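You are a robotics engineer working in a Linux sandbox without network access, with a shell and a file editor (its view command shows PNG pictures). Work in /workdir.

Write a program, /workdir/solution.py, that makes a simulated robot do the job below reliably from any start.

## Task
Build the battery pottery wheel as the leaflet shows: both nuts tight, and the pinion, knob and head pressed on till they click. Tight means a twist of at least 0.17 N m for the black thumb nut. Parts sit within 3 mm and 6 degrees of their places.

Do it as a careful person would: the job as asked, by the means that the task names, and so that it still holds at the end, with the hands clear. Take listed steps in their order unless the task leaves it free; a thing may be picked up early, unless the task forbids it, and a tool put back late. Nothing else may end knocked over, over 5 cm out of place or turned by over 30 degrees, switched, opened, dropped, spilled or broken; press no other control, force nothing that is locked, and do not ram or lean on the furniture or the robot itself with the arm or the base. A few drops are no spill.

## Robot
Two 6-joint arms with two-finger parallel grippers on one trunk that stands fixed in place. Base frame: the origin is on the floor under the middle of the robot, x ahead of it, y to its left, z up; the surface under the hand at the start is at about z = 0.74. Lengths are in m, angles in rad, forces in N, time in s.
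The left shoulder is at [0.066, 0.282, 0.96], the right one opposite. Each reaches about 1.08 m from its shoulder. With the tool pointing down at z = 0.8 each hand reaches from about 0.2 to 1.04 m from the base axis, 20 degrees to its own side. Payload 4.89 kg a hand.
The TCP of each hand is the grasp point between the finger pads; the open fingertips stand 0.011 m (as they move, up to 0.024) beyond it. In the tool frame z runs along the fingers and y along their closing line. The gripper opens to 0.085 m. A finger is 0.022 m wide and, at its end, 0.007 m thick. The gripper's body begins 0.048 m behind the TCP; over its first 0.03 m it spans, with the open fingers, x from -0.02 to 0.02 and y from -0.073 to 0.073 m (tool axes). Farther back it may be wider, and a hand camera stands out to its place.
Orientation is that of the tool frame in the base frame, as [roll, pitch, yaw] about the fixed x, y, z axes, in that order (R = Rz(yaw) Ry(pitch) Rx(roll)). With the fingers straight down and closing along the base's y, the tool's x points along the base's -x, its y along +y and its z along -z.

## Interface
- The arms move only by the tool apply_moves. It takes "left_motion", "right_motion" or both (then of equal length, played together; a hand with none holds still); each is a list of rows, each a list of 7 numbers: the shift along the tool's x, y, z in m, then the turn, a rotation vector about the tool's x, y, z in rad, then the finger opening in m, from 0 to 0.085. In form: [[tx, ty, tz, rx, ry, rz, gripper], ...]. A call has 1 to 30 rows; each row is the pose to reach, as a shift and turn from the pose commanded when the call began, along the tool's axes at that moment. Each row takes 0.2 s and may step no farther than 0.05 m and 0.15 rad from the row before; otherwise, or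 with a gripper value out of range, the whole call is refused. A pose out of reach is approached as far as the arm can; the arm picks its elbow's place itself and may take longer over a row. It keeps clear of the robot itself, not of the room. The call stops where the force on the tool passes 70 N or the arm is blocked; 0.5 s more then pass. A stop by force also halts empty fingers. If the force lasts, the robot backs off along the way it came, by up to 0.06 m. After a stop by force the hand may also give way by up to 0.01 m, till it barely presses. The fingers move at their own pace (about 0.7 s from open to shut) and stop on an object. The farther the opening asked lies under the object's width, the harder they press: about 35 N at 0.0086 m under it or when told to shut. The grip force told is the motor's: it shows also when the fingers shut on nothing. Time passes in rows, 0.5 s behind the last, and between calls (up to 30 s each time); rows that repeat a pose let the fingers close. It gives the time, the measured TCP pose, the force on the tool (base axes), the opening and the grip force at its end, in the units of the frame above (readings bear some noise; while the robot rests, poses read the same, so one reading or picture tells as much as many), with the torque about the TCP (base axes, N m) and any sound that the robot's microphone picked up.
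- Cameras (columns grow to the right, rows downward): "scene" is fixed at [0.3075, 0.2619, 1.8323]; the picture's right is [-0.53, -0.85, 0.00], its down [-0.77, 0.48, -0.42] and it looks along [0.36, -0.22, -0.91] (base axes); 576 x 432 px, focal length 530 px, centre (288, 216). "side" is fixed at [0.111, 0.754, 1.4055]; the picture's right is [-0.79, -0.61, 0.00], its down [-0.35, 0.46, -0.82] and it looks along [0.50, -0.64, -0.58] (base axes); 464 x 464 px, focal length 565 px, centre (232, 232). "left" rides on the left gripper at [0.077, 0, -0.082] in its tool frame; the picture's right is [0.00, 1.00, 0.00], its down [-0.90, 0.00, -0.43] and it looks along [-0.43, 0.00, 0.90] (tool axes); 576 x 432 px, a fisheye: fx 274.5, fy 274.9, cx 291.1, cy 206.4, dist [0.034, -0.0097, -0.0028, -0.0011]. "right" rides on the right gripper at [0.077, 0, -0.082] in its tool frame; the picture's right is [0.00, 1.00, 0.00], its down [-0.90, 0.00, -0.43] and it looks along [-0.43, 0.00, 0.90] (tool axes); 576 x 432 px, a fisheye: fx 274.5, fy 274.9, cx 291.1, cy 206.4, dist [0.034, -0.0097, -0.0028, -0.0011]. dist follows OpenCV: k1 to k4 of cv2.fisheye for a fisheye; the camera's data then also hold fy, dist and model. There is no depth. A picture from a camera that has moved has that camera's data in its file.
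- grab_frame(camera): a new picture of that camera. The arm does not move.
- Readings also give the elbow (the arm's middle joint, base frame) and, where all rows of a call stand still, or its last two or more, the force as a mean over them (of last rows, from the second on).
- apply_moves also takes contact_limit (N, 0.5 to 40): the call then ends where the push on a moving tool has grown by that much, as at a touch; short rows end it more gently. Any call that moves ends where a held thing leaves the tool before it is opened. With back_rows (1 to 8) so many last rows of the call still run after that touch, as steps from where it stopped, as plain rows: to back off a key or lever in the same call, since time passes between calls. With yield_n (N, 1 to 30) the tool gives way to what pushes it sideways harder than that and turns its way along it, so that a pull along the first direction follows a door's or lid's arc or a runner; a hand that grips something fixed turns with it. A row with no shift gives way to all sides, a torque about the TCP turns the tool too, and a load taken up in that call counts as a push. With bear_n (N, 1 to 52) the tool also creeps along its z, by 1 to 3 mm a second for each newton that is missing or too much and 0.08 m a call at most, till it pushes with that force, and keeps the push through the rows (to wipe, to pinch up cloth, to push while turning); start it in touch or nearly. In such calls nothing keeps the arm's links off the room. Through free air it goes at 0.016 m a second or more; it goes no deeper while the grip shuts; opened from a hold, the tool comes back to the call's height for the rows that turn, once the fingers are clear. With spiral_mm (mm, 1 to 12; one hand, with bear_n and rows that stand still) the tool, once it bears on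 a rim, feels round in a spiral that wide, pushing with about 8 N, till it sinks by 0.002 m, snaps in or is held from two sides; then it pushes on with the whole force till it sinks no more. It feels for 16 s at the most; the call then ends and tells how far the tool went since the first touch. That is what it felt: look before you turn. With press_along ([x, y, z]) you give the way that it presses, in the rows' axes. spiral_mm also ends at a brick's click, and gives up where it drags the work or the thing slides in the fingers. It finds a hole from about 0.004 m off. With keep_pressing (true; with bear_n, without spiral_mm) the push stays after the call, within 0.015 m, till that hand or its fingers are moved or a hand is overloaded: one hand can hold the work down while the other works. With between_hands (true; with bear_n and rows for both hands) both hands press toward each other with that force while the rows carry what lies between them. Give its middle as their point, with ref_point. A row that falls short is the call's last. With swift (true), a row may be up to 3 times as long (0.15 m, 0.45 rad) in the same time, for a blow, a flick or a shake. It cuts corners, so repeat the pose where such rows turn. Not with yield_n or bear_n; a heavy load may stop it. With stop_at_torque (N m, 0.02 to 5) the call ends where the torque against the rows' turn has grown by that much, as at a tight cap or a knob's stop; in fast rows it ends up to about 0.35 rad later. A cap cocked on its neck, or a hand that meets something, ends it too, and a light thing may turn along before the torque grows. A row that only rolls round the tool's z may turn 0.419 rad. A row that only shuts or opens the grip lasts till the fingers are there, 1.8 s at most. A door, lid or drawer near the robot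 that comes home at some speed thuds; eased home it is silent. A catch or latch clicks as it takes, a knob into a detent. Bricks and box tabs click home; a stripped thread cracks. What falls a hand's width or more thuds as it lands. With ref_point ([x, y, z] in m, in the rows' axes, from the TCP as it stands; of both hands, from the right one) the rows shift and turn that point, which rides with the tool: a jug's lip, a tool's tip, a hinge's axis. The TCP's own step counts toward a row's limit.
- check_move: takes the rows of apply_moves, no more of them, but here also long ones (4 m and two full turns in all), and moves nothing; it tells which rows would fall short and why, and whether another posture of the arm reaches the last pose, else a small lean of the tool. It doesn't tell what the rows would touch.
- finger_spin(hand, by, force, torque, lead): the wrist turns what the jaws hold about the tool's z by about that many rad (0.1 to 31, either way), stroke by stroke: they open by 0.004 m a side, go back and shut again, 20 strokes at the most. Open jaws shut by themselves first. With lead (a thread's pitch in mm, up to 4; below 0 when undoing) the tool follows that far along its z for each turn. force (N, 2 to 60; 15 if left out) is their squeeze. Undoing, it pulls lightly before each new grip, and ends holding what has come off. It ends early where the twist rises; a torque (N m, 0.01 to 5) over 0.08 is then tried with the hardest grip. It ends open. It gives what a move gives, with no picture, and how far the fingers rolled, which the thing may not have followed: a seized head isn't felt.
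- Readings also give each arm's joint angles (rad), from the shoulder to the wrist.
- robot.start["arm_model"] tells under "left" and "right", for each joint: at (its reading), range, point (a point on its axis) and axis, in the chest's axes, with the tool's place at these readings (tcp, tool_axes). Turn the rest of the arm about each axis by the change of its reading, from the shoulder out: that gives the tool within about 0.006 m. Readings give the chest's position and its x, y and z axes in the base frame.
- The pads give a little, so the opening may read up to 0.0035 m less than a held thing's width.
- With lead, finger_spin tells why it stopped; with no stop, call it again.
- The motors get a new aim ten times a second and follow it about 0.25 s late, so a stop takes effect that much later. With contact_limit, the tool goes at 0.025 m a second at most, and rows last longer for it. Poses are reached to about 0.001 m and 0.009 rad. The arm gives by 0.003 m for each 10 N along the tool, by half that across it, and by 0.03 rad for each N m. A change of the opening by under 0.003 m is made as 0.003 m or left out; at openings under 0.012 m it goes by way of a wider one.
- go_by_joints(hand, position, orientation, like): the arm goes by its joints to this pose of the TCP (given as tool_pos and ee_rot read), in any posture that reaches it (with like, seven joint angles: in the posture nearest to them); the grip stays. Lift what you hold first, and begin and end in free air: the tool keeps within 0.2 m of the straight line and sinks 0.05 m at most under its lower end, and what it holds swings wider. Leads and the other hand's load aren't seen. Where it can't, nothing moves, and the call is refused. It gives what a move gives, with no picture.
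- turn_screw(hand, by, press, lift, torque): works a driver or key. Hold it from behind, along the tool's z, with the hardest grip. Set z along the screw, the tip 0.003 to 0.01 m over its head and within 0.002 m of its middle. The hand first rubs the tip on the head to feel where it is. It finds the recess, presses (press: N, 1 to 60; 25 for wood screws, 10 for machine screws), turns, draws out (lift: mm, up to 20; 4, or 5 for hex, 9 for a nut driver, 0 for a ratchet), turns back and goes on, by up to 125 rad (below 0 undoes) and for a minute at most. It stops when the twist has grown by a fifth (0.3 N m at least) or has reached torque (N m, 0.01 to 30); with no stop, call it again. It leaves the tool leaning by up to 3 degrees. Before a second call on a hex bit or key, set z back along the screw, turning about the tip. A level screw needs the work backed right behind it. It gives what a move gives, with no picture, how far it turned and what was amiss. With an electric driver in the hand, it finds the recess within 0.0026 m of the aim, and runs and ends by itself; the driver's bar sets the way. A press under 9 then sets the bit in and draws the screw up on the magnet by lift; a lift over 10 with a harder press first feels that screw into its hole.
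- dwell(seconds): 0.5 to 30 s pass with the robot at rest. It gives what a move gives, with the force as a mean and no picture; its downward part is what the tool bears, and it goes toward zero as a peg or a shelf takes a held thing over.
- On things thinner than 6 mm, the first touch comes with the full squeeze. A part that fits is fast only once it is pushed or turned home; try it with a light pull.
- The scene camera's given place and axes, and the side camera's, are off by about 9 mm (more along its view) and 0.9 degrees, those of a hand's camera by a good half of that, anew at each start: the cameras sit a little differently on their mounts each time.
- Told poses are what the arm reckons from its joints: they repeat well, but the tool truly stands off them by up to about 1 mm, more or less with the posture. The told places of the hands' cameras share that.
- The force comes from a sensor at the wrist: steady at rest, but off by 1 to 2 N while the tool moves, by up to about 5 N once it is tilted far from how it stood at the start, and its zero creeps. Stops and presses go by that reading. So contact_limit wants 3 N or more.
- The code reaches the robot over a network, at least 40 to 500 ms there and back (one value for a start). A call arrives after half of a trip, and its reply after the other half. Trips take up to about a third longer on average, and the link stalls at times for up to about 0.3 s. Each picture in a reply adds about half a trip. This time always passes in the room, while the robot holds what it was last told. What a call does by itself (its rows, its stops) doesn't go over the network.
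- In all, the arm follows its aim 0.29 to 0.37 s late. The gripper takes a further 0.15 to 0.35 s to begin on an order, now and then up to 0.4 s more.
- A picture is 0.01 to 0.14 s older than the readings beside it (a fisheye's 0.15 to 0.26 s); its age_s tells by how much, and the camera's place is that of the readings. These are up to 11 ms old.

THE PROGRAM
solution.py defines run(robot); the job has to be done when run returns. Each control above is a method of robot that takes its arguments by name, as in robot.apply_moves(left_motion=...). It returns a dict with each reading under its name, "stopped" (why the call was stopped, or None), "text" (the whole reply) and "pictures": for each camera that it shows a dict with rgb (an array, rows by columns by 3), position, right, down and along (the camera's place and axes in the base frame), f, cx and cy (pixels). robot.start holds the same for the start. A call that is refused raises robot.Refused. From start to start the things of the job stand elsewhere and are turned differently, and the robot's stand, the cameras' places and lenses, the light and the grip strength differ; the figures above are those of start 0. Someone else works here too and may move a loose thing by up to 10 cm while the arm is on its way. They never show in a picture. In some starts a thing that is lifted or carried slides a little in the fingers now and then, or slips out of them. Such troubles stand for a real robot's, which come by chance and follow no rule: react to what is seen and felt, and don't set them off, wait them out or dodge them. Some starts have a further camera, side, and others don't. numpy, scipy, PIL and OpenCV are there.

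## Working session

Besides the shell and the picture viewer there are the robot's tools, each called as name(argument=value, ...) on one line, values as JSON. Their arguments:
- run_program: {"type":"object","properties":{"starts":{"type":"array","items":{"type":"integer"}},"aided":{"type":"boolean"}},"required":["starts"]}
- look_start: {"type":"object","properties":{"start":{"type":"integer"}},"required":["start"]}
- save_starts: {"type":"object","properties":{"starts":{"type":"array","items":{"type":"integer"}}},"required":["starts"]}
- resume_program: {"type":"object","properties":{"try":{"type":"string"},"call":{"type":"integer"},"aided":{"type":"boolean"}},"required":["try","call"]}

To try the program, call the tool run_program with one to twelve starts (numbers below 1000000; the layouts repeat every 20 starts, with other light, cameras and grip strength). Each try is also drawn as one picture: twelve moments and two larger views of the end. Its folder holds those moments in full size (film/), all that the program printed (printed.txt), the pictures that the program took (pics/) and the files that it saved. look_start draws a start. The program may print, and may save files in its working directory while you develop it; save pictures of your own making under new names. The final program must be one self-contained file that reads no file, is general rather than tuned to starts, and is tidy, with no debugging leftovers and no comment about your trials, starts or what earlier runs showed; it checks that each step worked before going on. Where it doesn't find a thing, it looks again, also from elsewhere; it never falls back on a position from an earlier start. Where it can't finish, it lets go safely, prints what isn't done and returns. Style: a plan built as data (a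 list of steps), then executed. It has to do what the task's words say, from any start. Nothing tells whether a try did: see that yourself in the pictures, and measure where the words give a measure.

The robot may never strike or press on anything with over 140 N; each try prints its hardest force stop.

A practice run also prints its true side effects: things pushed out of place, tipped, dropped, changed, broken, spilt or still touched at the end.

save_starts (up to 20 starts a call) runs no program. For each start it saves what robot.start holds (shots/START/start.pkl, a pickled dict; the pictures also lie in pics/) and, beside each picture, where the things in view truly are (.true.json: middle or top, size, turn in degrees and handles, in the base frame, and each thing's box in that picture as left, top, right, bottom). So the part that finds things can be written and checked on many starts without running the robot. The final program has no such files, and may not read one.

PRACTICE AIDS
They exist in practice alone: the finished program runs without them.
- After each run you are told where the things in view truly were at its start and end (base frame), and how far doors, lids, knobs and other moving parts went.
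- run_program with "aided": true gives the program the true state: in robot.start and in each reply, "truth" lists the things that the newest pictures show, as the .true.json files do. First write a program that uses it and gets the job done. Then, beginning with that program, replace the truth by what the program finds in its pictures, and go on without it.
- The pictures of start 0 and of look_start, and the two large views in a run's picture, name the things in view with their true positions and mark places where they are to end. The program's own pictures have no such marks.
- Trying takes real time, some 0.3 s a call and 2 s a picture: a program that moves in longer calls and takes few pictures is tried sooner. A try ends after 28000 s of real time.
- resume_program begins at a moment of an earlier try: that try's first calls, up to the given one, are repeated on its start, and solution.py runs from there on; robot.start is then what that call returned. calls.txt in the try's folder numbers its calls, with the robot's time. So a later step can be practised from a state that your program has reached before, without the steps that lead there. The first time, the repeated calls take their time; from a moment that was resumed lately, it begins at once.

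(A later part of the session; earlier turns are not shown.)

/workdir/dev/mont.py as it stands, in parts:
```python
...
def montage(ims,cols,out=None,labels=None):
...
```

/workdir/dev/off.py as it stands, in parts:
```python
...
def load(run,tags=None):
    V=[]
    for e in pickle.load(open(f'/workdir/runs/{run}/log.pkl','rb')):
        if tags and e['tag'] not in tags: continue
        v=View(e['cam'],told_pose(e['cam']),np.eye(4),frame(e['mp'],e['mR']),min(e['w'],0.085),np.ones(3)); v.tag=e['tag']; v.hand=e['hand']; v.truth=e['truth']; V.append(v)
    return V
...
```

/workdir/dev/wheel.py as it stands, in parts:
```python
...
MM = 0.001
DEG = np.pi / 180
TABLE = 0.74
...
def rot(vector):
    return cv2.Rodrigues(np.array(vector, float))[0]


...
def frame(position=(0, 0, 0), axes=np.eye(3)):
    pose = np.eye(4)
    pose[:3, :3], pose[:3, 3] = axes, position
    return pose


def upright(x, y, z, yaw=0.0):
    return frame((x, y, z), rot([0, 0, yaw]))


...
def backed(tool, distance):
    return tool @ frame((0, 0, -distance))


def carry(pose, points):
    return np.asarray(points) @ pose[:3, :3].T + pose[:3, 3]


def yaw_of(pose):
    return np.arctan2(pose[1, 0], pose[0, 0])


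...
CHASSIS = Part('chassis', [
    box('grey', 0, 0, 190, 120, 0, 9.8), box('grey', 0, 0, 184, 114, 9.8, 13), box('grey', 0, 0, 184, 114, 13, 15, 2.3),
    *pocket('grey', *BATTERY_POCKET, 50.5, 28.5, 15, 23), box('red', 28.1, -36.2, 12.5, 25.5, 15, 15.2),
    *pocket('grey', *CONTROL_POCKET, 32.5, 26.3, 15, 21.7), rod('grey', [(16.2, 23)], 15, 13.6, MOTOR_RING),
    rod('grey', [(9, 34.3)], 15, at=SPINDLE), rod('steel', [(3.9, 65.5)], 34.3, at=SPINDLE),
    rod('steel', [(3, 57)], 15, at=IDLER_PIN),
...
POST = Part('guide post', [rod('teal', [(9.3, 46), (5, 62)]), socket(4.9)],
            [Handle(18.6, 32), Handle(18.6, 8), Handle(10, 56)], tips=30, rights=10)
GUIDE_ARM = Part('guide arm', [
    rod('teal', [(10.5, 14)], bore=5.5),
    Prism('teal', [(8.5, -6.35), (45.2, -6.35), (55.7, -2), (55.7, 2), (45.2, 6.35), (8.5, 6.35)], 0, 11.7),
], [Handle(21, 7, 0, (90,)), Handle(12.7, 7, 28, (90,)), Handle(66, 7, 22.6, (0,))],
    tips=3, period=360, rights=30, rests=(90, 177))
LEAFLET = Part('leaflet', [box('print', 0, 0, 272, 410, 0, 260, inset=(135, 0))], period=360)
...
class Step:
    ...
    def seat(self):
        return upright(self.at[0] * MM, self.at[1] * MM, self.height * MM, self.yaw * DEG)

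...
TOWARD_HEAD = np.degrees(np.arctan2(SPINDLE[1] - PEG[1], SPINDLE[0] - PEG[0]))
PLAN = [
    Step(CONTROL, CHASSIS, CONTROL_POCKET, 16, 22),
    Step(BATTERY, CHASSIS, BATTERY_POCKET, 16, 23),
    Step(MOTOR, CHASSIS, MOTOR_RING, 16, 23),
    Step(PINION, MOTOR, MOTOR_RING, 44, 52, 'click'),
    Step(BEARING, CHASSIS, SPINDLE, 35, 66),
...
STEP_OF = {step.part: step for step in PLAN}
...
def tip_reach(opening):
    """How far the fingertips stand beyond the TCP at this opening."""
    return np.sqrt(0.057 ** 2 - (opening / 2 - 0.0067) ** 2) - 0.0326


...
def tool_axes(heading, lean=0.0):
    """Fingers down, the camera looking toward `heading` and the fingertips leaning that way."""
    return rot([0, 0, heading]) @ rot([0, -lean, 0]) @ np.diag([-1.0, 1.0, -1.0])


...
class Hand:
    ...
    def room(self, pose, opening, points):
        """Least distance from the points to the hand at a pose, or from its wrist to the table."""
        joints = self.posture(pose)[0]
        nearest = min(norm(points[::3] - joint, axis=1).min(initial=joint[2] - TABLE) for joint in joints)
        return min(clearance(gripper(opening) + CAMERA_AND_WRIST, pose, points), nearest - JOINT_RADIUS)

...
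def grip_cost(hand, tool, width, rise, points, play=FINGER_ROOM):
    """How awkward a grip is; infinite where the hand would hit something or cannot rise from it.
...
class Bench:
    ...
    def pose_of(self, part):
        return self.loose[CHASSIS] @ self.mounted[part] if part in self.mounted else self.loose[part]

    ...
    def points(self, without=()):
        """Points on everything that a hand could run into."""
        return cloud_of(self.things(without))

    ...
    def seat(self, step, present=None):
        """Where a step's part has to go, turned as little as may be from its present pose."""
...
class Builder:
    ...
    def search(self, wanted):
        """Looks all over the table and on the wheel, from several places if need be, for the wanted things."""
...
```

run_program(starts=[72,73,74,75,76,77,78,79])

```text
start 72: the program ran to its end; ended at 1995 s after 610 calls; force stops 2, the hardest at 70 N; side effects: none; picture: runs/023_start72/film.png
truly, at the start (base frame, m): wheel chassis middle [0.747, 0.117, 0.776], turned -92.0 degrees; battery pack middle [0.723, 0.31, 0.749], turned 173.0 degrees; blue speed control middle [0.664, 0.369, 0.77], turned -95.0 degrees; motor middle [0.57, 0.043, 0.758], turned 62.0 degrees; black spacer sleeve middle [0.874, 0.053, 0.754], turned 141.0 degrees; brass thrust bearing middle [0.634, 0.208, 0.744], turned 1.0 degrees; yellow idler gear middle [0.576, 0.11, 0.748], turned -11.0 degrees; spindle gear middle [0.701, -0.066, 0.763], turned 35.0 degrees; green wheel cover middle [0.841, 0.469, 0.775], turned -137.0 degrees; purple slip pan middle [0.851, -0.22, 0.753], turned 127.0 degrees; teal guide post middle [0.61, -0.321, 0.771], turned 9.0 degrees; teal guide arm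 middle [0.685, -0.181, 0.747], turned -104.0 degrees; red pinion middle [0.593, 0.278, 0.748], turned 107.0 degrees; black thumb nut middle [0.572, 0.217, 0.746], turned 161.0 degrees; black thumb nut middle [0.664, -0.276, 0.746], turned -63.0 degrees; white speed knob middle [0.852, 0.128, 0.748], turned -30.0 degrees
truly, at the end (base frame, m): wheel chassis middle [0.748, 0.124, 0.776], turned -89.0 degrees; battery pack middle [0.712, 0.113, 0.765], turned -89.0 degrees; blue speed control middle [0.718, 0.061, 0.786], turned 91.0 degrees; motor middle [0.772, 0.096, 0.774], turned -13.0 degrees; black spacer sleeve middle [0.765, 0.122, 0.77], turned -25.0 degrees; brass thrust bearing middle [0.747, 0.158, 0.779], turned -74.0 degrees; yellow idler gear middle [0.765, 0.122, 0.792], turned -72.0 degrees; spindle gear middle [0.748, 0.159, 0.807], turned 39.0 degrees; green wheel cover middle [0.748, 0.123, 0.786], turned -89.0 degrees; purple slip pan middle [0.747, 0.158, 0.818], turned 157.0 degrees; teal guide post middle [0.782, 0.088, 0.836], turned 115.0 degrees; teal guide arm middle [0.771, 0.108, 0.857], turned 117.0 degrees; red pinion middle [0.772, 0.096, 0.792], turned 49.0 degrees; black thumb nut middle [0.702, 0.203, 0.811], turned 162.0 degrees; black thumb nut middle [0.794, 0.044, 0.811], turned -59.0 degrees; white speed knob middle [0.718, 0.061, 0.816], turned -59.0 degrees
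The pottery wheel is built.

start 73: the program ran to its end; ended at 1019 s after 306 calls; force stops 0; side effects: none; picture: runs/023_start73/film.png
truly, at the start (base frame, m): wheel chassis middle [0.743, 0.019, 0.776], turned -90.0 degrees; battery pack middle [0.869, 0.102, 0.749], turned -57.0 degrees; blue speed control middle [0.621, 0.32, 0.77], turned -32.0 degrees; motor middle [0.55, 0.19, 0.758], turned 124.0 degrees; black spacer sleeve middle [0.823, -0.118, 0.754], turned -5.0 degrees; brass thrust bearing middle [0.586, -0.095, 0.744], turned -18.0 degrees; yellow idler gear middle [0.893, -0.073, 0.748], turned 172.0 degrees; spindle gear middle [0.602, -0.295, 0.763], turned 22.0 degrees; green wheel cover middle [0.766, 0.422, 0.775], turned 84.0 degrees; purple slip pan middle [0.871, -0.236, 0.753], turned 116.0 degrees; teal guide post middle [0.604, 0.038, 0.771], turned 18.0 degrees; teal guide arm middle [0.75, -0.289, 0.747], turned 158.0 degrees; red pinion middle [0.761, 0.178, 0.748], turned -40.0 degrees; black thumb nut middle [0.669, 0.164, 0.746], turned 82.0 degrees; black thumb nut middle [0.606, -0.208, 0.746], turned 22.0 degrees; white speed knob middle [0.606, 0.248, 0.748], turned -124.0 degrees
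truly, at the end (base frame, m): wheel chassis middle [0.743, 0.019, 0.776], turned -90.0 degrees; battery pack middle [0.707, 0.009, 0.765], turned -90.0 degrees; blue speed control middle [0.712, -0.042, 0.786], turned -90.0 degrees; motor middle [0.767, -0.008, 0.774], turned 48.0 degrees; black spacer sleeve middle [0.76, 0.018, 0.77], turned 144.0 degrees; brass thrust bearing middle [0.743, 0.054, 0.779], turned 57.0 degrees; yellow idler gear middle [0.76, 0.018, 0.792], turned -103.0 degrees; spindle gear middle [0.743, 0.055, 0.807], turned 57.0 degrees; green wheel cover middle [0.743, 0.02, 0.786], turned -91.0 degrees; purple slip pan middle [0.744, 0.055, 0.818], turned 146.0 degrees; teal guide post middle [0.776, -0.017, 0.836], turned -13.0 degrees; teal guide arm middle [0.766, 0.004, 0.857], turned 116.0 degrees; red pinion middle [0.767, -0.008, 0.792], turned -83.0 degrees; black thumb nut middle [0.698, 0.1, 0.811], turned 84.0 degrees; black thumb nut middle [0.787, -0.061, 0.811], turned 10.0 degrees; white speed knob middle [0.712, -0.042, 0.816], turned -155.0 degrees
The pottery wheel is built.

start 74: the program ran to its end; ended at 1306 s after 447 calls; force stops 0; side effects: none; picture: runs/023_start74/film.png
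truly, at the start (base frame, m): wheel chassis middle [0.579, 0.042, 0.776], turned -83.0 degrees; battery pack middle [0.521, 0.365, 0.749], turned -31.0 degrees; blue speed control middle [0.482, 0.219, 0.77], turned -101.0 degrees; motor middle [0.54, 0.429, 0.758], turned 164.0 degrees; black spacer sleeve middle [0.679, -0.178, 0.754], turned 67.0 degrees; brass thrust bearing middle [0.686, 0.198, 0.744], turned 174.0 degrees; yellow idler gear middle [0.721, 0.048, 0.748], turned -41.0 degrees; spindle gear middle [0.486, -0.294, 0.763], turned 147.0 degrees; green wheel cover middle [0.785, 0.428, 0.775], turned -102.0 degrees; purple slip pan middle [0.715, -0.27, 0.753], turned -116.0 degrees; teal guide post middle [0.442, -0.061, 0.771], turned 5.0 degrees; teal guide arm middle [0.58, -0.298, 0.747], turned -150.0 degrees; red pinion middle [0.663, 0.299, 0.748], turned -21.0 degrees; black thumb nut middle [0.536, -0.163, 0.746], turned 37.0 degrees; black thumb nut middle [0.622, -0.116, 0.746], turned -111.0 degrees; white speed knob middle [0.768, 0.17, 0.748], turned -178.0 degrees
truly, at the end (base frame, m): wheel chassis middle [0.58, 0.046, 0.776], turned -82.0 degrees; battery pack middle [0.546, 0.031, 0.765], turned -82.0 degrees; blue speed control middle [0.559, -0.02, 0.786], turned 98.0 degrees; motor middle [0.607, 0.022, 0.774], turned -52.0 degrees; black spacer sleeve middle [0.597, 0.046, 0.77], turned 44.0 degrees; brass thrust bearing middle [0.575, 0.081, 0.779], turned 105.0 degrees; yellow idler gear middle [0.597, 0.046, 0.792], turned -73.0 degrees; spindle gear middle [0.575, 0.081, 0.807], turned -173.0 degrees; green wheel cover middle [0.58, 0.046, 0.786], turned -82.0 degrees; purple slip pan middle [0.575, 0.081, 0.818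], turned -77.0 degrees; teal guide post middle [0.618, 0.017, 0.837], turned -2.0 degrees; teal guide arm middle [0.604, 0.037, 0.856], turned 124.0 degrees; red pinion middle [0.607, 0.022, 0.792], turned -73.0 degrees; black thumb nut middle [0.524, 0.119, 0.811], turned 39.0 degrees; black thumb nut middle [0.635, -0.027, 0.811], turned 170.0 degrees; white speed knob middle [0.559, -0.02, 0.816], turned 160.0 degrees
The guide arm still sags by 8 degrees.
The pottery wheel is built.

start 75: the program ran to its end; ended at 935 s after 323 calls; force stops 0; side effects: none; picture: runs/023_start75/film.png
truly, at the start (base frame, m): wheel chassis middle [0.796, 0.046, 0.776], turned -86.0 degrees; battery pack middle [0.647, -0.124, 0.749], turned 160.0 degrees; blue speed control middle [0.812, 0.202, 0.77], turned -139.0 degrees; motor middle [0.636, 0.143, 0.758], turned -128.0 degrees; black spacer sleeve middle [0.65, -0.236, 0.754], turned -139.0 degrees; brass thrust bearing middle [0.856, -0.117, 0.744], turned 135.0 degrees; yellow idler gear middle [0.607, 0.047, 0.748], turned 19.0 degrees; spindle gear middle [0.746, -0.379, 0.763], turned -28.0 degrees; green wheel cover middle [0.891, 0.415, 0.775], turned -75.0 degrees; purple slip pan middle [0.947, -0.28, 0.753], turned -84.0 degrees; teal guide post middle [0.824, -0.391, 0.771], turned -48.0 degrees; teal guide arm middle [0.81, -0.262, 0.747], turned 132.0 degrees; red pinion middle [0.7, 0.021, 0.748], turned -69.0 degrees; black thumb nut middle [0.671, -0.061, 0.746], turned 69.0 degrees; black thumb nut middle [0.853, -0.191, 0.746], turned 153.0 degrees; white speed knob middle [0.627, 0.27, 0.748], turned -140.0 degrees
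truly, at the end (base frame, m): wheel chassis middle [0.795, 0.046, 0.776], turned -87.0 degrees; battery pack middle [0.76, 0.034, 0.765], turned -86.0 degrees; blue speed control middle [0.769, -0.018, 0.786], turned 93.0 degrees; motor middle [0.821, 0.02, 0.774], turned 160.0 degrees; black spacer sleeve middle [0.813, 0.045, 0.77], turned -29.0 degrees; brass thrust bearing middle [0.793, 0.081, 0.779], turned 168.0 degrees; yellow idler gear middle [0.812, 0.045, 0.792], turned -42.0 degrees; spindle gear middle [0.793, 0.081, 0.807], turned 8.0 degrees; green wheel cover middle [0.795, 0.045, 0.786], turned -87.0 degrees; purple slip pan middle [0.792, 0.081, 0.818], turned -65.0 degrees; teal guide post middle [0.831, 0.012, 0.836], turned -90.0 degrees; teal guide arm middle [0.82, 0.032, 0.857], turned 119.0 degrees; red pinion middle [0.821, 0.02, 0.792], turned -131.0 degrees; black thumb nut middle [0.745, 0.123, 0.811], turned 70.0 degrees; black thumb nut middle [0.845, -0.031, 0.811], turned 162.0 degrees; white speed knob middle [0.769, -0.018, 0.816], turned -164.0 degrees
The pottery wheel is built.

start 76: the program ran to its end; ended at 1170 s after 431 calls; force stops 0; side effects: none; picture: runs/023_start76/film.png
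truly, at the start (base frame, m): wheel chassis middle [0.772, 0.139, 0.776], turned 81.0 degrees; battery pack middle [0.579, 0.359, 0.749], turned -40.0 degrees; blue speed control middle [0.626, 0.231, 0.77], turned -158.0 degrees; motor middle [0.521, 0.441, 0.758], turned 119.0 degrees; black spacer sleeve middle [0.7, 0.01, 0.754], turned -9.0 degrees; brass thrust bearing middle [0.513, -0.031, 0.744], turned 145.0 degrees; yellow idler gear middle [0.517, 0.055, 0.748], turned 127.0 degrees; spindle gear middle [0.609, -0.073, 0.763], turned -114.0 degrees; green wheel cover middle [0.878, 0.41, 0.775], turned -67.0 degrees; purple slip pan middle [0.763, -0.215, 0.753], turned -91.0 degrees; teal guide post middle [0.603, 0.149, 0.771], turned 90.0 degrees; teal guide arm middle [0.682, -0.188, 0.747], turned -98.0 degrees; red pinion middle [0.678, 0.281, 0.748], turned 114.0 degrees; black thumb nut middle [0.526, -0.233, 0.746], turned -94.0 degrees; black thumb nut middle [0.584, -0.15, 0.746], turned 157.0 degrees; white speed knob middle [0.638, 0.363, 0.748], turned -111.0 degrees
truly, at the end (base frame, m): wheel chassis middle [0.77, 0.139, 0.776], turned 81.0 degrees; battery pack middle [0.807, 0.143, 0.765], turned 82.0 degrees; blue speed control middle [0.81, 0.195, 0.786], turned -99.0 degrees; motor middle [0.751, 0.169, 0.774], turned 171.0 degrees; black spacer sleeve middle [0.753, 0.143, 0.77], turned -77.0 degrees; brass thrust bearing middle [0.765, 0.104, 0.779], turned 129.0 degrees; yellow idler gear middle [0.753, 0.143, 0.792], turned 72.0 degrees; spindle gear middle [0.765, 0.104, 0.807], turned -116.0 degrees; green wheel cover middle [0.77, 0.138, 0.786], turned 81.0 degrees; purple slip pan middle [0.764, 0.103, 0.818],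 turned -55.0 degrees; teal guide post middle [0.742, 0.179, 0.836], turned 20.0 degrees; teal guide arm middle [0.748, 0.157, 0.857], turned -74.0 degrees; black thumb nut middle [0.802, 0.053, 0.811], turned -93.0 degrees; black thumb nut middle [0.738, 0.225, 0.811], turned -178.0 degrees; white speed knob middle [0.81, 0.195, 0.816], turned -135.0 degrees; orange throwing head middle [0.765, 0.104, 0.833], turned -109.0 degrees
The pottery wheel is built.

start 77: the program ran to its end; ended at 1015 s after 344 calls; force stops 0; side effects: none; picture: runs/023_start77/film.png
truly, at the start (base frame, m): wheel chassis middle [0.781, 0.067, 0.776], turned -162.0 degrees; battery pack middle [0.584, 0.395, 0.749], turned -41.0 degrees; blue speed control middle [0.616, 0.335, 0.77], turned -40.0 degrees; motor middle [0.613, 0.185, 0.758], turned -25.0 degrees; black spacer sleeve middle [0.685, 0.192, 0.754], turned 106.0 degrees; brass thrust bearing middle [0.547, -0.055, 0.744], turned 75.0 degrees; yellow idler gear middle [0.63, 0.059, 0.748], turned -101.0 degrees; spindle gear middle [0.621, -0.029, 0.763], turned 10.0 degrees; green wheel cover middle [0.902, 0.382, 0.775], turned 15.0 degrees; purple slip pan middle [0.781, -0.278, 0.753], turned 85.0 degrees; teal guide post middle [0.875, -0.1, 0.771], turned -118.0 degrees; teal guide arm middle [0.688, -0.162, 0.747], turned 96.0 degrees; red pinion middle [0.785, 0.244, 0.748], turned -144.0 degrees; black thumb nut middle [0.567, -0.146, 0.746], turned 10.0 degrees; black thumb nut middle [0.79, -0.16, 0.746], turned -27.0 degrees; white speed knob middle [0.569, 0.099, 0.748], turned 130.0 degrees
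truly, at the end (base frame, m): wheel chassis middle [0.78, 0.067, 0.776], turned -162.0 degrees; battery pack middle [0.76, 0.098, 0.765], turned -162.0 degrees; blue speed control middle [0.713, 0.076, 0.786], turned 18.0 degrees; motor middle [0.762, 0.036, 0.774], turned -6.0 degrees; black spacer sleeve middle [0.784, 0.05, 0.77], turned 151.0 degrees; brass thrust bearing middle [0.814, 0.078, 0.779], turned 109.0 degrees; yellow idler gear middle [0.784, 0.05, 0.792], turned -99.0 degrees; spindle gear middle [0.814, 0.078, 0.807], turned 56.0 degrees; green wheel cover middle [0.78, 0.066, 0.786], turned -162.0 degrees; purple slip pan middle [0.814, 0.078, 0.818], turned 103.0 degrees; teal guide post middle [0.757, 0.023, 0.836], turned -100.0 degrees; teal guide arm middle [0.774, 0.038, 0.857], turned 43.0 degrees; red pinion middle [0.762, 0.036, 0.792], turned -138.0 degrees; black thumb nut middle [0.718, -0.001, 0.811], turned -4.0 degrees; black thumb nut middle [0.842, 0.135, 0.811], turned -49.0 degrees; white speed knob middle [0.713, 0.076, 0.816], turned 133.0 degrees
The pottery wheel is built.

start 78: the program ran to its end; ended at 891 s after 308 calls; force stops 0; side effects: none; picture: runs/023_start78/film.png
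truly, at the start (base frame, m): wheel chassis middle [0.74, 0.05, 0.776], turned -90.0 degrees; battery pack middle [0.586, 0.336, 0.749], turned -99.0 degrees; blue speed control middle [0.746, 0.272, 0.77], turned -166.0 degrees; motor middle [0.84, 0.095, 0.758], turned -3.0 degrees; black spacer sleeve middle [0.59, -0.017, 0.754], turned -6.0 degrees; brass thrust bearing middle [0.897, 0.065, 0.744], turned -5.0 degrees; yellow idler gear middle [0.862, -0.068, 0.748], turned 105.0 degrees; spindle gear middle [0.617, 0.137, 0.763], turned 37.0 degrees; green wheel cover middle [0.92, 0.367, 0.775], turned 155.0 degrees; purple slip pan middle [0.798, -0.267, 0.753], turned -93.0 degrees; teal guide post middle [0.811, -0.39, 0.771], turned -141.0 degrees; teal guide arm middle [0.633, -0.22, 0.747], turned -72.0 degrees; red pinion middle [0.885, -0.015, 0.748], turned -114.0 degrees; black thumb nut middle [0.577, -0.234, 0.746], turned -62.0 degrees; black thumb nut middle [0.887, -0.384, 0.746], turned 146.0 degrees; white speed knob middle [0.825, 0.194, 0.748], turned -54.0 degrees
truly, at the end (base frame, m): wheel chassis middle [0.74, 0.049, 0.776], turned -90.0 degrees; battery pack middle [0.704, 0.04, 0.765], turned -91.0 degrees; blue speed control middle [0.71, -0.013, 0.786], turned 90.0 degrees; motor middle [0.764, 0.022, 0.774], turned -90.0 degrees; black spacer sleeve middle [0.757, 0.047, 0.77], turned -51.0 degrees; brass thrust bearing middle [0.74, 0.084, 0.779], turned -79.0 degrees; yellow idler gear middle [0.757, 0.047, 0.792], turned -144.0 degrees; spindle gear middle [0.74, 0.084, 0.807], turned 11.0 degrees; green wheel cover middle [0.741, 0.049, 0.786], turned -90.0 degrees; purple slip pan middle [0.741, 0.085, 0.818],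 turned -63.0 degrees; teal guide post middle [0.775, 0.014, 0.836], turned 173.0 degrees; teal guide arm middle [0.765, 0.034, 0.857], turned 115.0 degrees; red pinion middle [0.764, 0.022, 0.792], turned -52.0 degrees; black thumb nut middle [0.785, -0.03, 0.811], turned -69.0 degrees; black thumb nut middle [0.695, 0.129, 0.811], turned 158.0 degrees; white speed knob middle [0.71, -0.013, 0.816], turned -130.0 degrees
The pottery wheel is built.

start 79: the program ran to its end; ended at 936 s after 320 calls; force stops 0; side effects: none; picture: runs/023_start79/film.png
truly, at the start (base frame, m): wheel chassis middle [0.746, 0.124, 0.776], turned -91.0 degrees; battery pack middle [0.635, 0.116, 0.749], turned 154.0 degrees; blue speed control middle [0.625, 0.198, 0.77], turned -91.0 degrees; motor middle [0.58, 0.025, 0.758], turned -62.0 degrees; black spacer sleeve middle [0.588, 0.301, 0.754], turned 132.0 degrees; brass thrust bearing middle [0.718, -0.361, 0.744], turned -44.0 degrees; yellow idler gear middle [0.691, 0.26, 0.748], turned -173.0 degrees; spindle gear middle [0.691, -0.1, 0.763], turned 40.0 degrees; green wheel cover middle [0.852, 0.408, 0.775], turned 17.0 degrees; purple slip pan middle [0.854, -0.241, 0.753], turned -171.0 degrees; teal guide post middle [0.773, -0.041, 0.771], turned 126.0 degrees; teal guide arm middle [0.748, -0.186, 0.747], turned -78.0 degrees; red pinion middle [0.895, 0.142, 0.748], turned -82.0 degrees; black thumb nut middle [0.645, -0.224, 0.746], turned -141.0 degrees; black thumb nut middle [0.668, -0.02, 0.746], turned 96.0 degrees; white speed knob middle [0.588, 0.432, 0.748], turned 61.0 degrees
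truly, at the end (base frame, m): wheel chassis middle [0.745, 0.124, 0.776], turned -91.0 degrees; battery pack middle [0.709, 0.114, 0.765], turned -91.0 degrees; blue speed control middle [0.714, 0.062, 0.786], turned -91.0 degrees; motor middle [0.768, 0.096, 0.774], turned -18.0 degrees; black spacer sleeve middle [0.763, 0.122, 0.77], turned 56.0 degrees; brass thrust bearing middle [0.746, 0.158, 0.779], turned 45.0 degrees; yellow idler gear middle [0.763, 0.122, 0.792], turned -161.0 degrees; spindle gear middle [0.746, 0.159, 0.807], turned 52.0 degrees; green wheel cover middle [0.745, 0.123, 0.786], turned -91.0 degrees; purple slip pan middle [0.746, 0.159, 0.818], turned -141.0 degrees; teal guide post middle [0.779, 0.087, 0.836], turned 125.0 degrees; teal guide arm middle [0.77, 0.108, 0.857], turned 114.0 degrees; red pinion middle [0.768, 0.096, 0.792], turned -138.0 degrees; black thumb nut middle [0.789, 0.043, 0.811], turned -127.0 degrees; black thumb nut middle [0.701, 0.204, 0.811], turned -176.0 degrees; white speed knob middle [0.714, 0.062, 0.816], turned 30.0 degrees
The pottery wheel is built.
```

```bash
cd /workdir
ls runs/023_start72 runs/023_start72/film; head -5 runs/023_start72/calls.txt | cut -c1-250; grep -n -i "force" runs/023_start72/calls.txt | grep -v "changed by\|finger_spin" | head | cut -c1-300; ls runs/023_start72/pics | wc -l
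```

```text
runs/023_start72:
calls.txt
film
film.png
pics
printed.txt
solution.py

runs/023_start72/film:
00_0s.png
01_47s.png
02_110s.png
03_160s.png
04_227s.png
05_350s.png
06_443s.png
07_775s.png
08_1113s.png
09_1553s.png
10_1751s.png
11_1995s.png
1 3.1 s apply_moves
2 4.9 s apply_moves
3 4.9 s grab_frame
4 8.0 s apply_moves
5 8.1 s grab_frame
402
```

View /workdir/runs/023_start72/film.png

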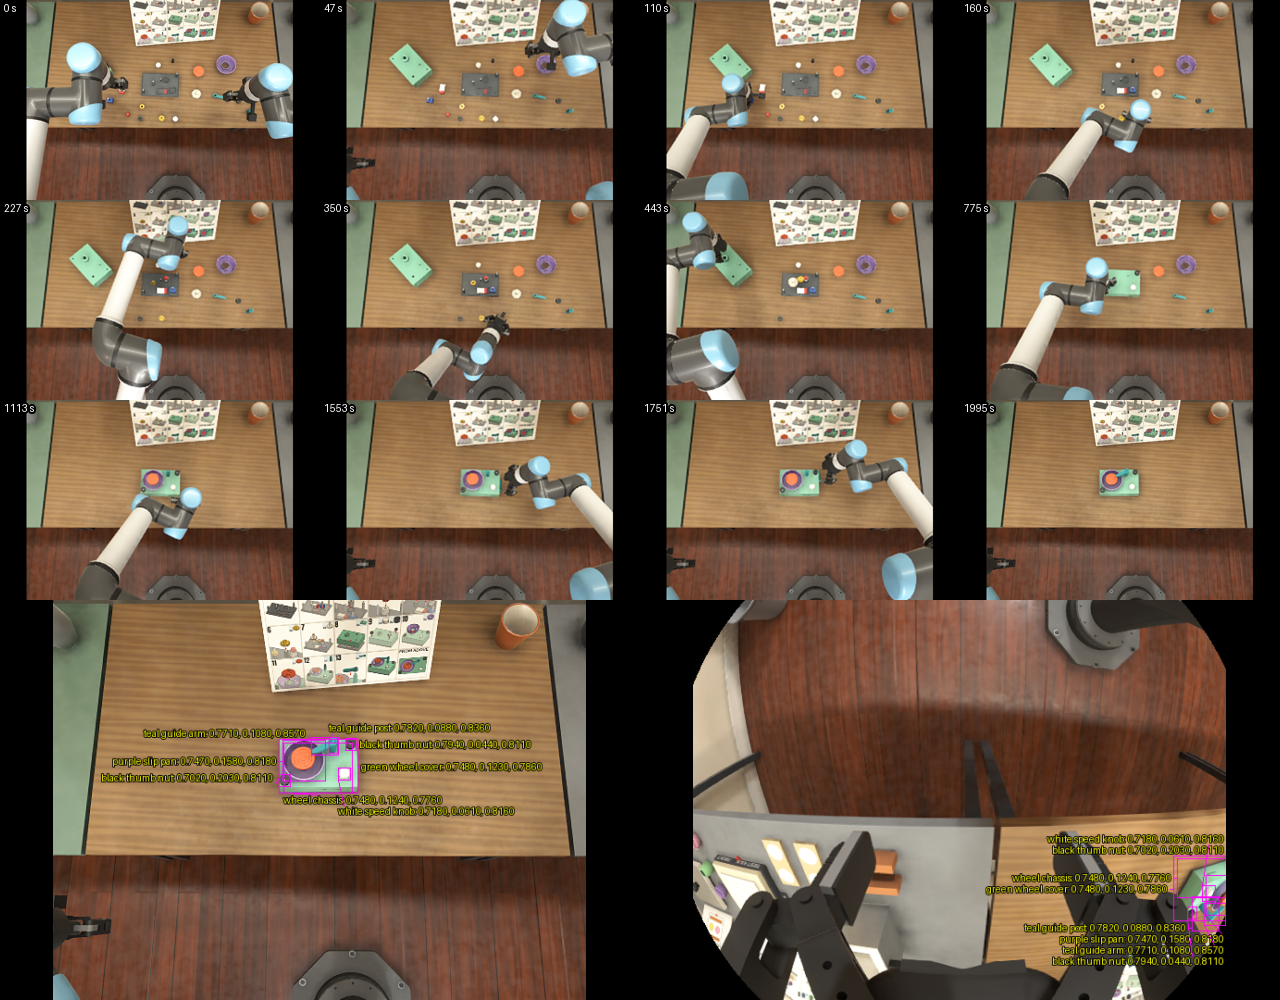

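```bash
cd /workdir; ls runs/023_start72/pics | grep png | sort -n | tail -135 | head -3; cat runs/023_start72/pics/$(ls runs/023_start72/pics | grep json | sort -n | tail -1) | head -c 900; echo; python - <<'E'
import glob,json,cv2,sys,numpy as np
sys.path.insert(0,'dev'); from mont import montage
fs=sorted(glob.glob('runs/023_start72/pics/*.png'),key=lambda f:int(f.split('/')[-1].split('_')[0]))
fs=[f for f in fs if 'left' in f or 'right' in f][-112:]
montage([cv2.resize(cv2.imread(f)[60:380,130:450,::-1],(112,112),interpolation=cv2.INTER_AREA) for f in fs],14,'tmp/a.png',[f.split('/')[-1][:-4][:6] for f in fs])
E
```

```text
215_left.png
218_left.png
220_left.png
{"position": [0.7342, 0.0425, 1.0575], "right": [-0.8767, 0.4811, 0.0034], "down": [0.4351, 0.7899, 0.4322], "along": [0.2053, 0.3804, -0.9018], "f": 274.5, "cx": 291.1, "cy": 206.4, "fy": 274.9, "dist": [0.034, -0.0097, -0.0028, -0.0011], "model": "fisheye", "age_s": 0.165}
```

View /workdir/tmp/a.png

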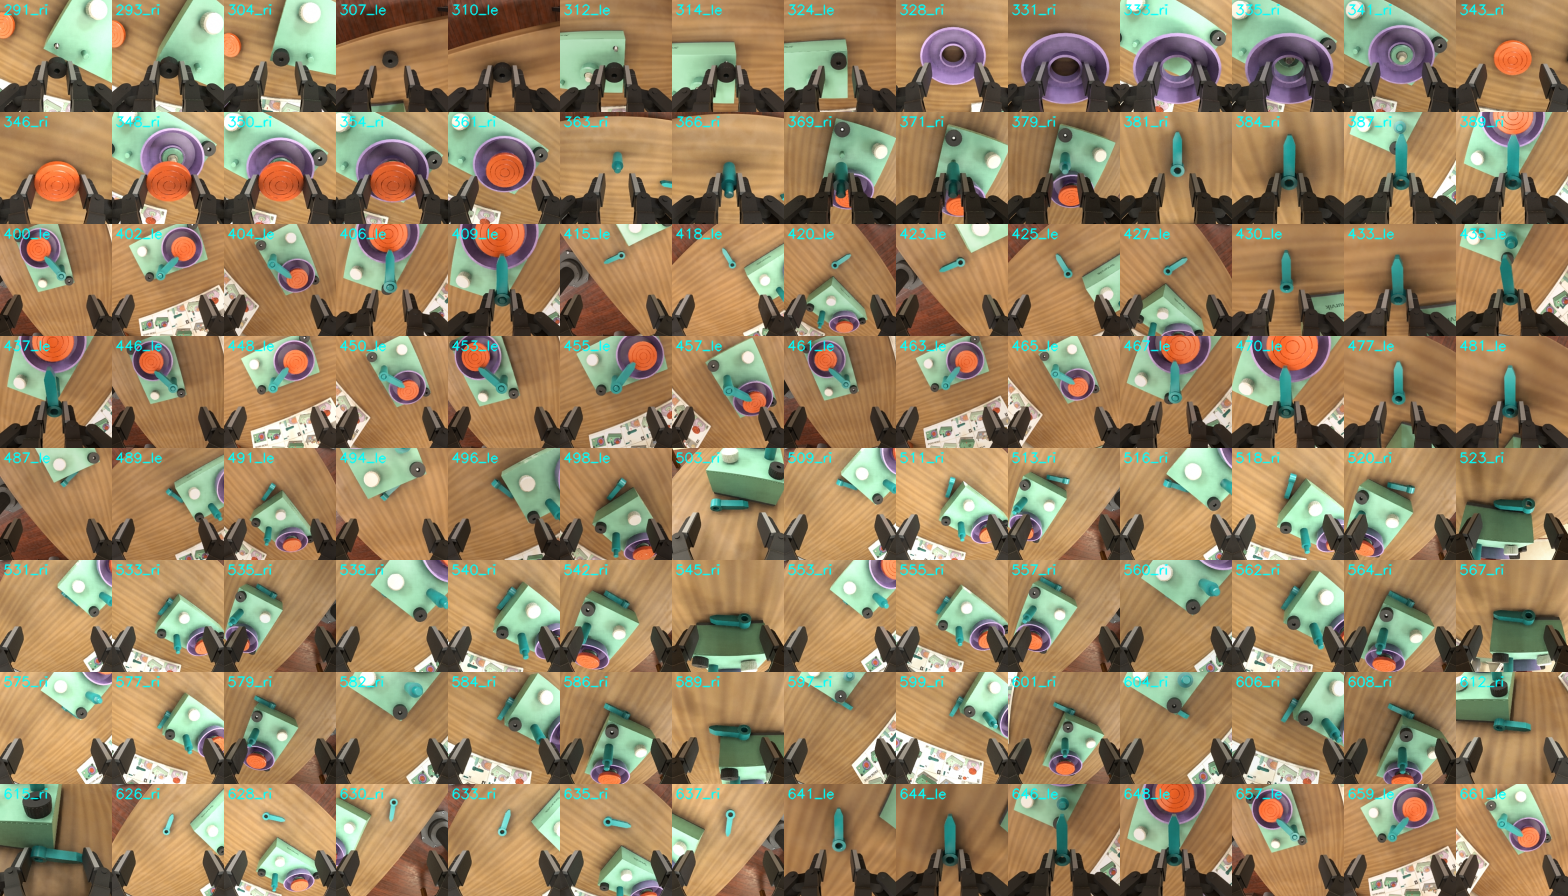

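```bash
cd /workdir; cat > tmp/m2.py <<'E'
import glob,json,cv2,sys,numpy as np
sys.path.insert(0,'dev'); from mont import montage
ims=[];lab=[]
for a in sys.argv[1:]:
    run,n=a.split(':')
    fs=sorted(glob.glob(f'runs/{run}/pics/*.png'),key=lambda f:int(f.split('/')[-1].split('_')[0]))
    fs=[f for f in fs if 'left' in f or 'right' in f][-int(n):]
    ims+=[cv2.resize(cv2.imread(f)[60:380,130:450,::-1],(112,112),interpolation=cv2.INTER_AREA) for f in fs]; lab+=[f.split('/')[-1][:-4][:5] for f in fs]
montage(ims,14,'tmp/a.png',lab)
E
python tmp/m2.py 023_start74:56 023_start76:42
```

```text
(no output)
```

View /workdir/tmp/a.png

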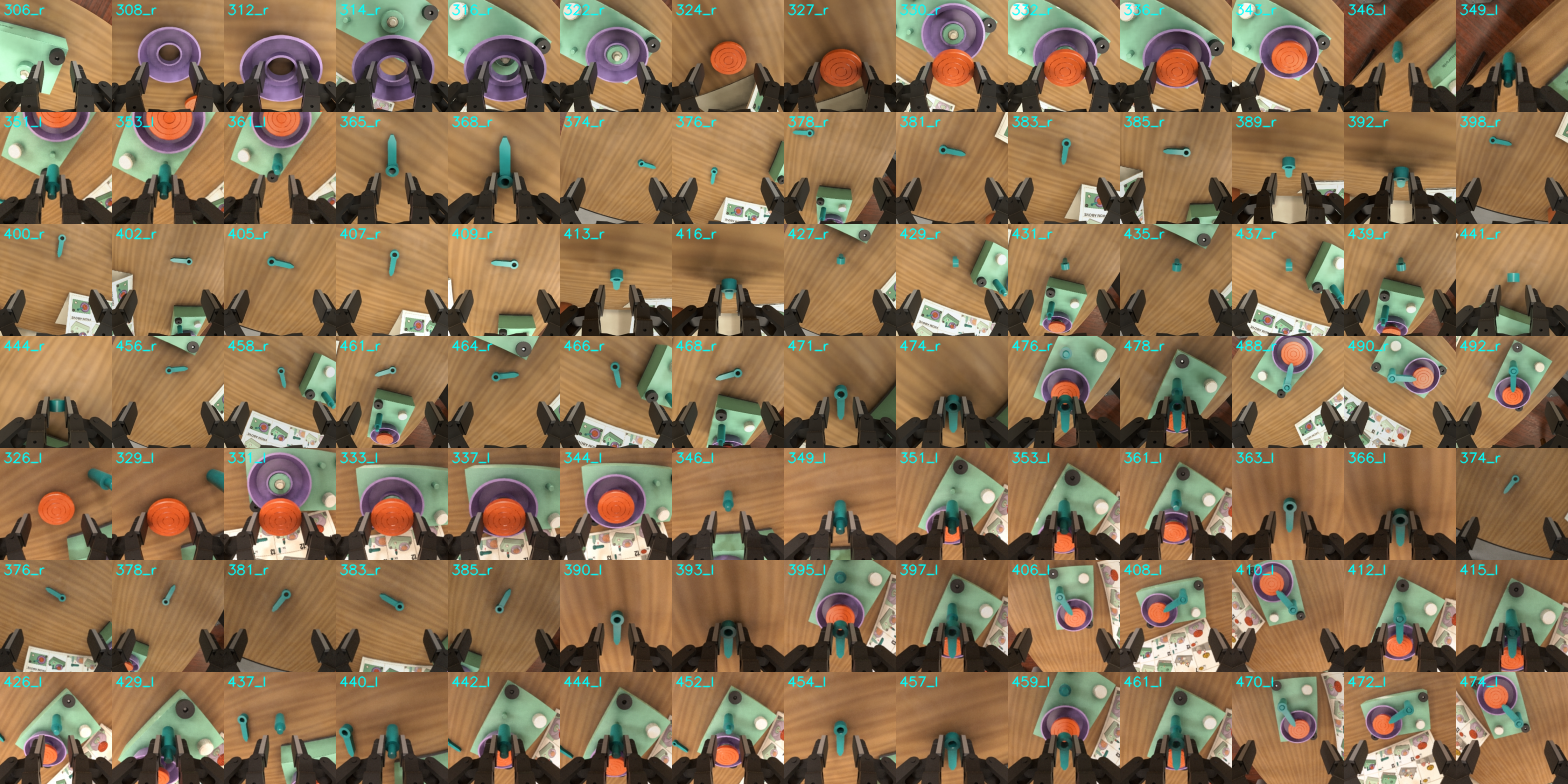

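```bash
cd /workdir; python - <<'E'
import glob,re,collections
take=collections.Counter(); drop=collections.Counter()
for f in sorted(glob.glob('runs/0[12][0-9]_start*/notes.txt')):
    run=f.split('/')[1]
    try: calls={int(re.match(r'\[(\d+)',l)[1]):l for l in open(f.replace('notes.txt','calls.log'))}
    except: continue
    ev=[]; cur=None; last=0; k=0
    for l in open(f):
        m=re.match(r'\[(\d+) (\d+)s p\d+\] (.*)',l)
        if not m: continue
        n=int(m[1]); t=m[3]
        if t.startswith('see '): cur=re.match(r'see ([a-z ]+) ',t)[1]
        if t.startswith('held'): take[cur]+=1; last=n; k+=1; tl=int(m[2])
        if t.startswith('DROP'): last=-1
        if t.startswith('TROUBLE') and last>0 and n in calls and 'left the tool' in calls[n]:
            drop[cur]+=1; ev.append(f"{cur}#{k}+{n-last}c/{int(m[2])-tl}s z={re.search(r'p=\[(.*?)\]',calls[n])[1].split(',')[2]}")
    if ev: print(run,k,ev)
print({k:(drop[k],v) for k,v in take.items()})
E
for s in 74 76; do grep -c . runs/023_start$s/calls.txt; done; grep -h "left the tool" runs/022_start41/calls.log | cut -c1-420 | tail -3
```

```text
011_start0 9 ['spacer sleeve#9+1c/5s z= 0.8844']
011_start2 1 ['speed control#1+1c/3s z= 0.8561']
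011_start5 13 ['thumb nut#12+1c/4s z= 0.8711']
011_start9 18 ['pinion#5+1c/2s z= 0.8761']
012_start0 22 ['pinion#13+2c/10s z= 0.8619']
012_start17 13 ['thrust bearing#8+1c/3s z= 0.869', 'thrust bearing#10+1c/2s z= 0.8618']
015_start21 19 ['cover#9+1c/2s z= 0.9085', 'guide arm#18+1c/2s z= 0.8671']
015_start30 21 ['wheel head#17+1c/3s z= 0.8891']
018_start41 51 ['cover#23+1c/3s z= 0.908']
018_start43 43 ['motor#7+1c/3s z= 0.876', 'pinion#10+1c/3s z= 0.8771']
021_start30 36 ['thumb nut#8+1c/5s z= 0.8539']
022_start41 50 ['guide arm#5+1c/4s z= 0.9186', 'guide arm#8+1c/6s z= 0.7957']
{'speed control': (1, 35), 'battery pack': (0, 29), 'motor': (1, 32), 'pinion': (3, 33), 'thrust bearing': (2, 36), 'spacer sleeve': (1, 28), 'idler gear': (0, 15), 'spindle gear': (0, 20), 'cover': (2, 31), 'speed knob': (0, 18), 'thumb nut': (2, 86), 'slip pan': (0, 19), 'wheel head': (1, 62), 'guide post': (0, 78), 'guide arm': (3, 141)}
447
431
[108 613.0] apply_moves right {'right_motion': 22} p=[0.8575, -0.0639, 0.9186] F=[-1.3, -0.6, -0.6] M=[0.11, -0.19, -0.01] w=0.0 g=35.4 ['stopped in row 8 (right hand): the held thing left the tool; the commanded pose is now the measured one'] ['stopped in row 8 (right hand)']
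[185 907.3] apply_moves left {'left_motion': 18} p=[0.6294, 0.0486, 0.7957] F=[-0.5, 0.2, -0.6] M=[-0.04, -0.08, 0.03] w=0.0 g=35.2 ['stopped in row 18 (left hand): the held thing left the tool; the commanded pose is now the measured one'] ['stopped in row 18 (left hand)']
```

```bash
cd /workdir
cat > tmp/s1.py <<'E'
import sys,json,glob; sys.path.insert(0,'dev'); import harness,pickle
from wheel import *
class R: pass
for s in range(20):
    r=R(); r.start=pickle.load(open(f'shots/{s}/start.pkl','rb'))
    ts=[t for f in glob.glob(f'shots/{s}/pics/*.true.json') for t in (lambda j: j if isinstance(j,list) else j['things'])(json.load(open(f))) if 'chassis' in t['name']]
    t=ts[0]; b=Builder(r); bench=b.bench; bench.loose[CHASSIS]=upright(*t['centre'][:2],TABLE,t['yaw']*DEG)
    bench.loose[LEAFLET]=upright(1.08,0,TABLE,0)
    for st in PLAN: bench.mounted[st.part]=st.seat
    bench.mounted[GUIDE_ARM]=STEP_OF[GUIDE_ARM].seat@frame((3*MM,0,1.5*MM),rot([0,8*DEG,0]))
    pts=bench.points([POST,LEAFLET]); post=bench.pose_of(POST); d=yaw_of(bench.loose[CHASSIS])+TOWARD_HEAD*DEG; out=[]
    for hand in b.hands:
      for turn,lean,h,depth,play in product((90,-90,70,-70,110,-110),(45,55,62,-45,-55,-62),(14,18,22,26),(6,),(10,)):
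        axes=tool_axes(d+turn*DEG,lean*DEG); w=18.6*MM
        tool=backed(frame(carry(post,(0,0,h*MM))+axes[:,2]*depth*MM,axes),tip_reach(w))
        c=grip_cost(hand,tool,w,0.04,pts,play*MM)
        if c<np.inf: out.append((round(float(c),1),hand.name[0],turn,lean,h,round(hand.room(tool,w+play*MM,pts)*1000,1)))
    print(s,t['centre'][:2],t['yaw'],len(out),sorted(out)[:2])
E
python tmp/s1.py
```

```text
0 [0.569, 0.11] 97.0 53 [(4.8, 'l', 70, 62, 26, np.float64(4.6)), (4.9, 'r', 70, 62, 26, np.float64(4.6))]
1 [0.74, 0.15] -90.0 30 [(5.0, 'r', -70, 62, 26, np.float64(4.6)), (5.2, 'l', -70, 62, 26, np.float64(4.6))]
2 [0.69, -0.05] -90.0 37 [(4.9, 'r', -70, 62, 26, np.float64(4.6)), (5.4, 'l', -70, 62, 26, np.float64(4.6))]
3 [0.725, 0.042] -93.0 30 [(4.9, 'r', -70, 62, 26, np.float64(4.6)), (5.3, 'l', -70, 62, 26, np.float64(4.6))]
4 [0.787, 0.136] 91.0 45 [(4.8, 'l', 70, 62, 26, np.float64(4.6)), (5.1, 'l', 70, 62, 22, np.float64(4.4))]
5 [0.795, -0.035] -2.0 24 [(5.3, 'l', 70, 62, 26, np.float64(4.6)), (5.4, 'l', -110, -62, 26, np.float64(4.6))]
6 [0.769, 0.055] -114.0 30 [(4.9, 'r', -70, 62, 26, np.float64(4.6)), (5.1, 'l', -70, 62, 26, np.float64(4.6))]
7 [0.799, 0.171] -168.0 54 [(4.9, 'l', -70, 62, 26, np.float64(4.6)), (5.3, 'r', -70, 62, 26, np.float64(4.6))]
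8 [0.613, 0.04] 93.0 56 [(4.8, 'l', 70, 62, 26, np.float64(4.6)), (4.9, 'r', 70, 62, 26, np.float64(4.6))]
9 [0.764, 0.043] -95.0 30 [(4.9, 'r', -70, 62, 26, np.float64(4.6)), (5.3, 'l', -70, 62, 26, np.float64(4.6))]
10 [0.544, 0.168] 154.0 80 [(4.8, 'r', 70, 62, 26, np.float64(4.6)), (4.9, 'l', -70, 62, 26, np.float64(4.6))]
11 [0.69, 0.1] -90.0 30 [(4.9, 'r', -70, 62, 26, np.float64(4.6)), (5.2, 'l', -70, 62, 26, np.float64(4.6))]
12 [0.747, 0.117] -92.0 30 [(5.0, 'r', -70, 62, 26, np.float64(4.6)), (5.2, 'l', -70, 62, 26, np.float64(4.6))]
13 [0.743, 0.019] -90.0 34 [(4.9, 'r', -70, 62, 26, np.float64(4.6)), (5.4, 'l', -70, 62, 26, np.float64(4.6))]
14 [0.579, 0.042] -83.0 54 [(4.8, 'r', -70, 62, 26, np.float64(4.6)), (5.3, 'l', 110, -62, 26, np.float64(4.6))]
15 [0.796, 0.046] -86.0 34 [(5.0, 'r', -70, 62, 26, np.float64(4.6)), (5.4, 'l', -70, 62, 26, np.float64(4.6))]
16 [0.772, 0.139] 81.0 43 [(4.8, 'l', 70, 62, 26, np.float64(4.6)), (5.0, 'l', 70, 62, 22, np.float64(4.4))]
17 [0.781, 0.067] -162.0 54 [(4.8, 'l', -70, 62, 26, np.float64(4.6)), (5.1, 'r', -70, 62, 26, np.float64(4.6))]
18 [0.74, 0.05] -90.0 34 [(4.9, 'r', -70, 62, 26, np.float64(4.6)), (5.3, 'l', -70, 62, 26, np.float64(4.6))]
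19 [0.746, 0.124] -91.0 30 [(5.0, 'r', -70, 62, 26, np.float64(4.6)), (5.2, 'l', -70, 62, 26, np.float64(4.6))]
```

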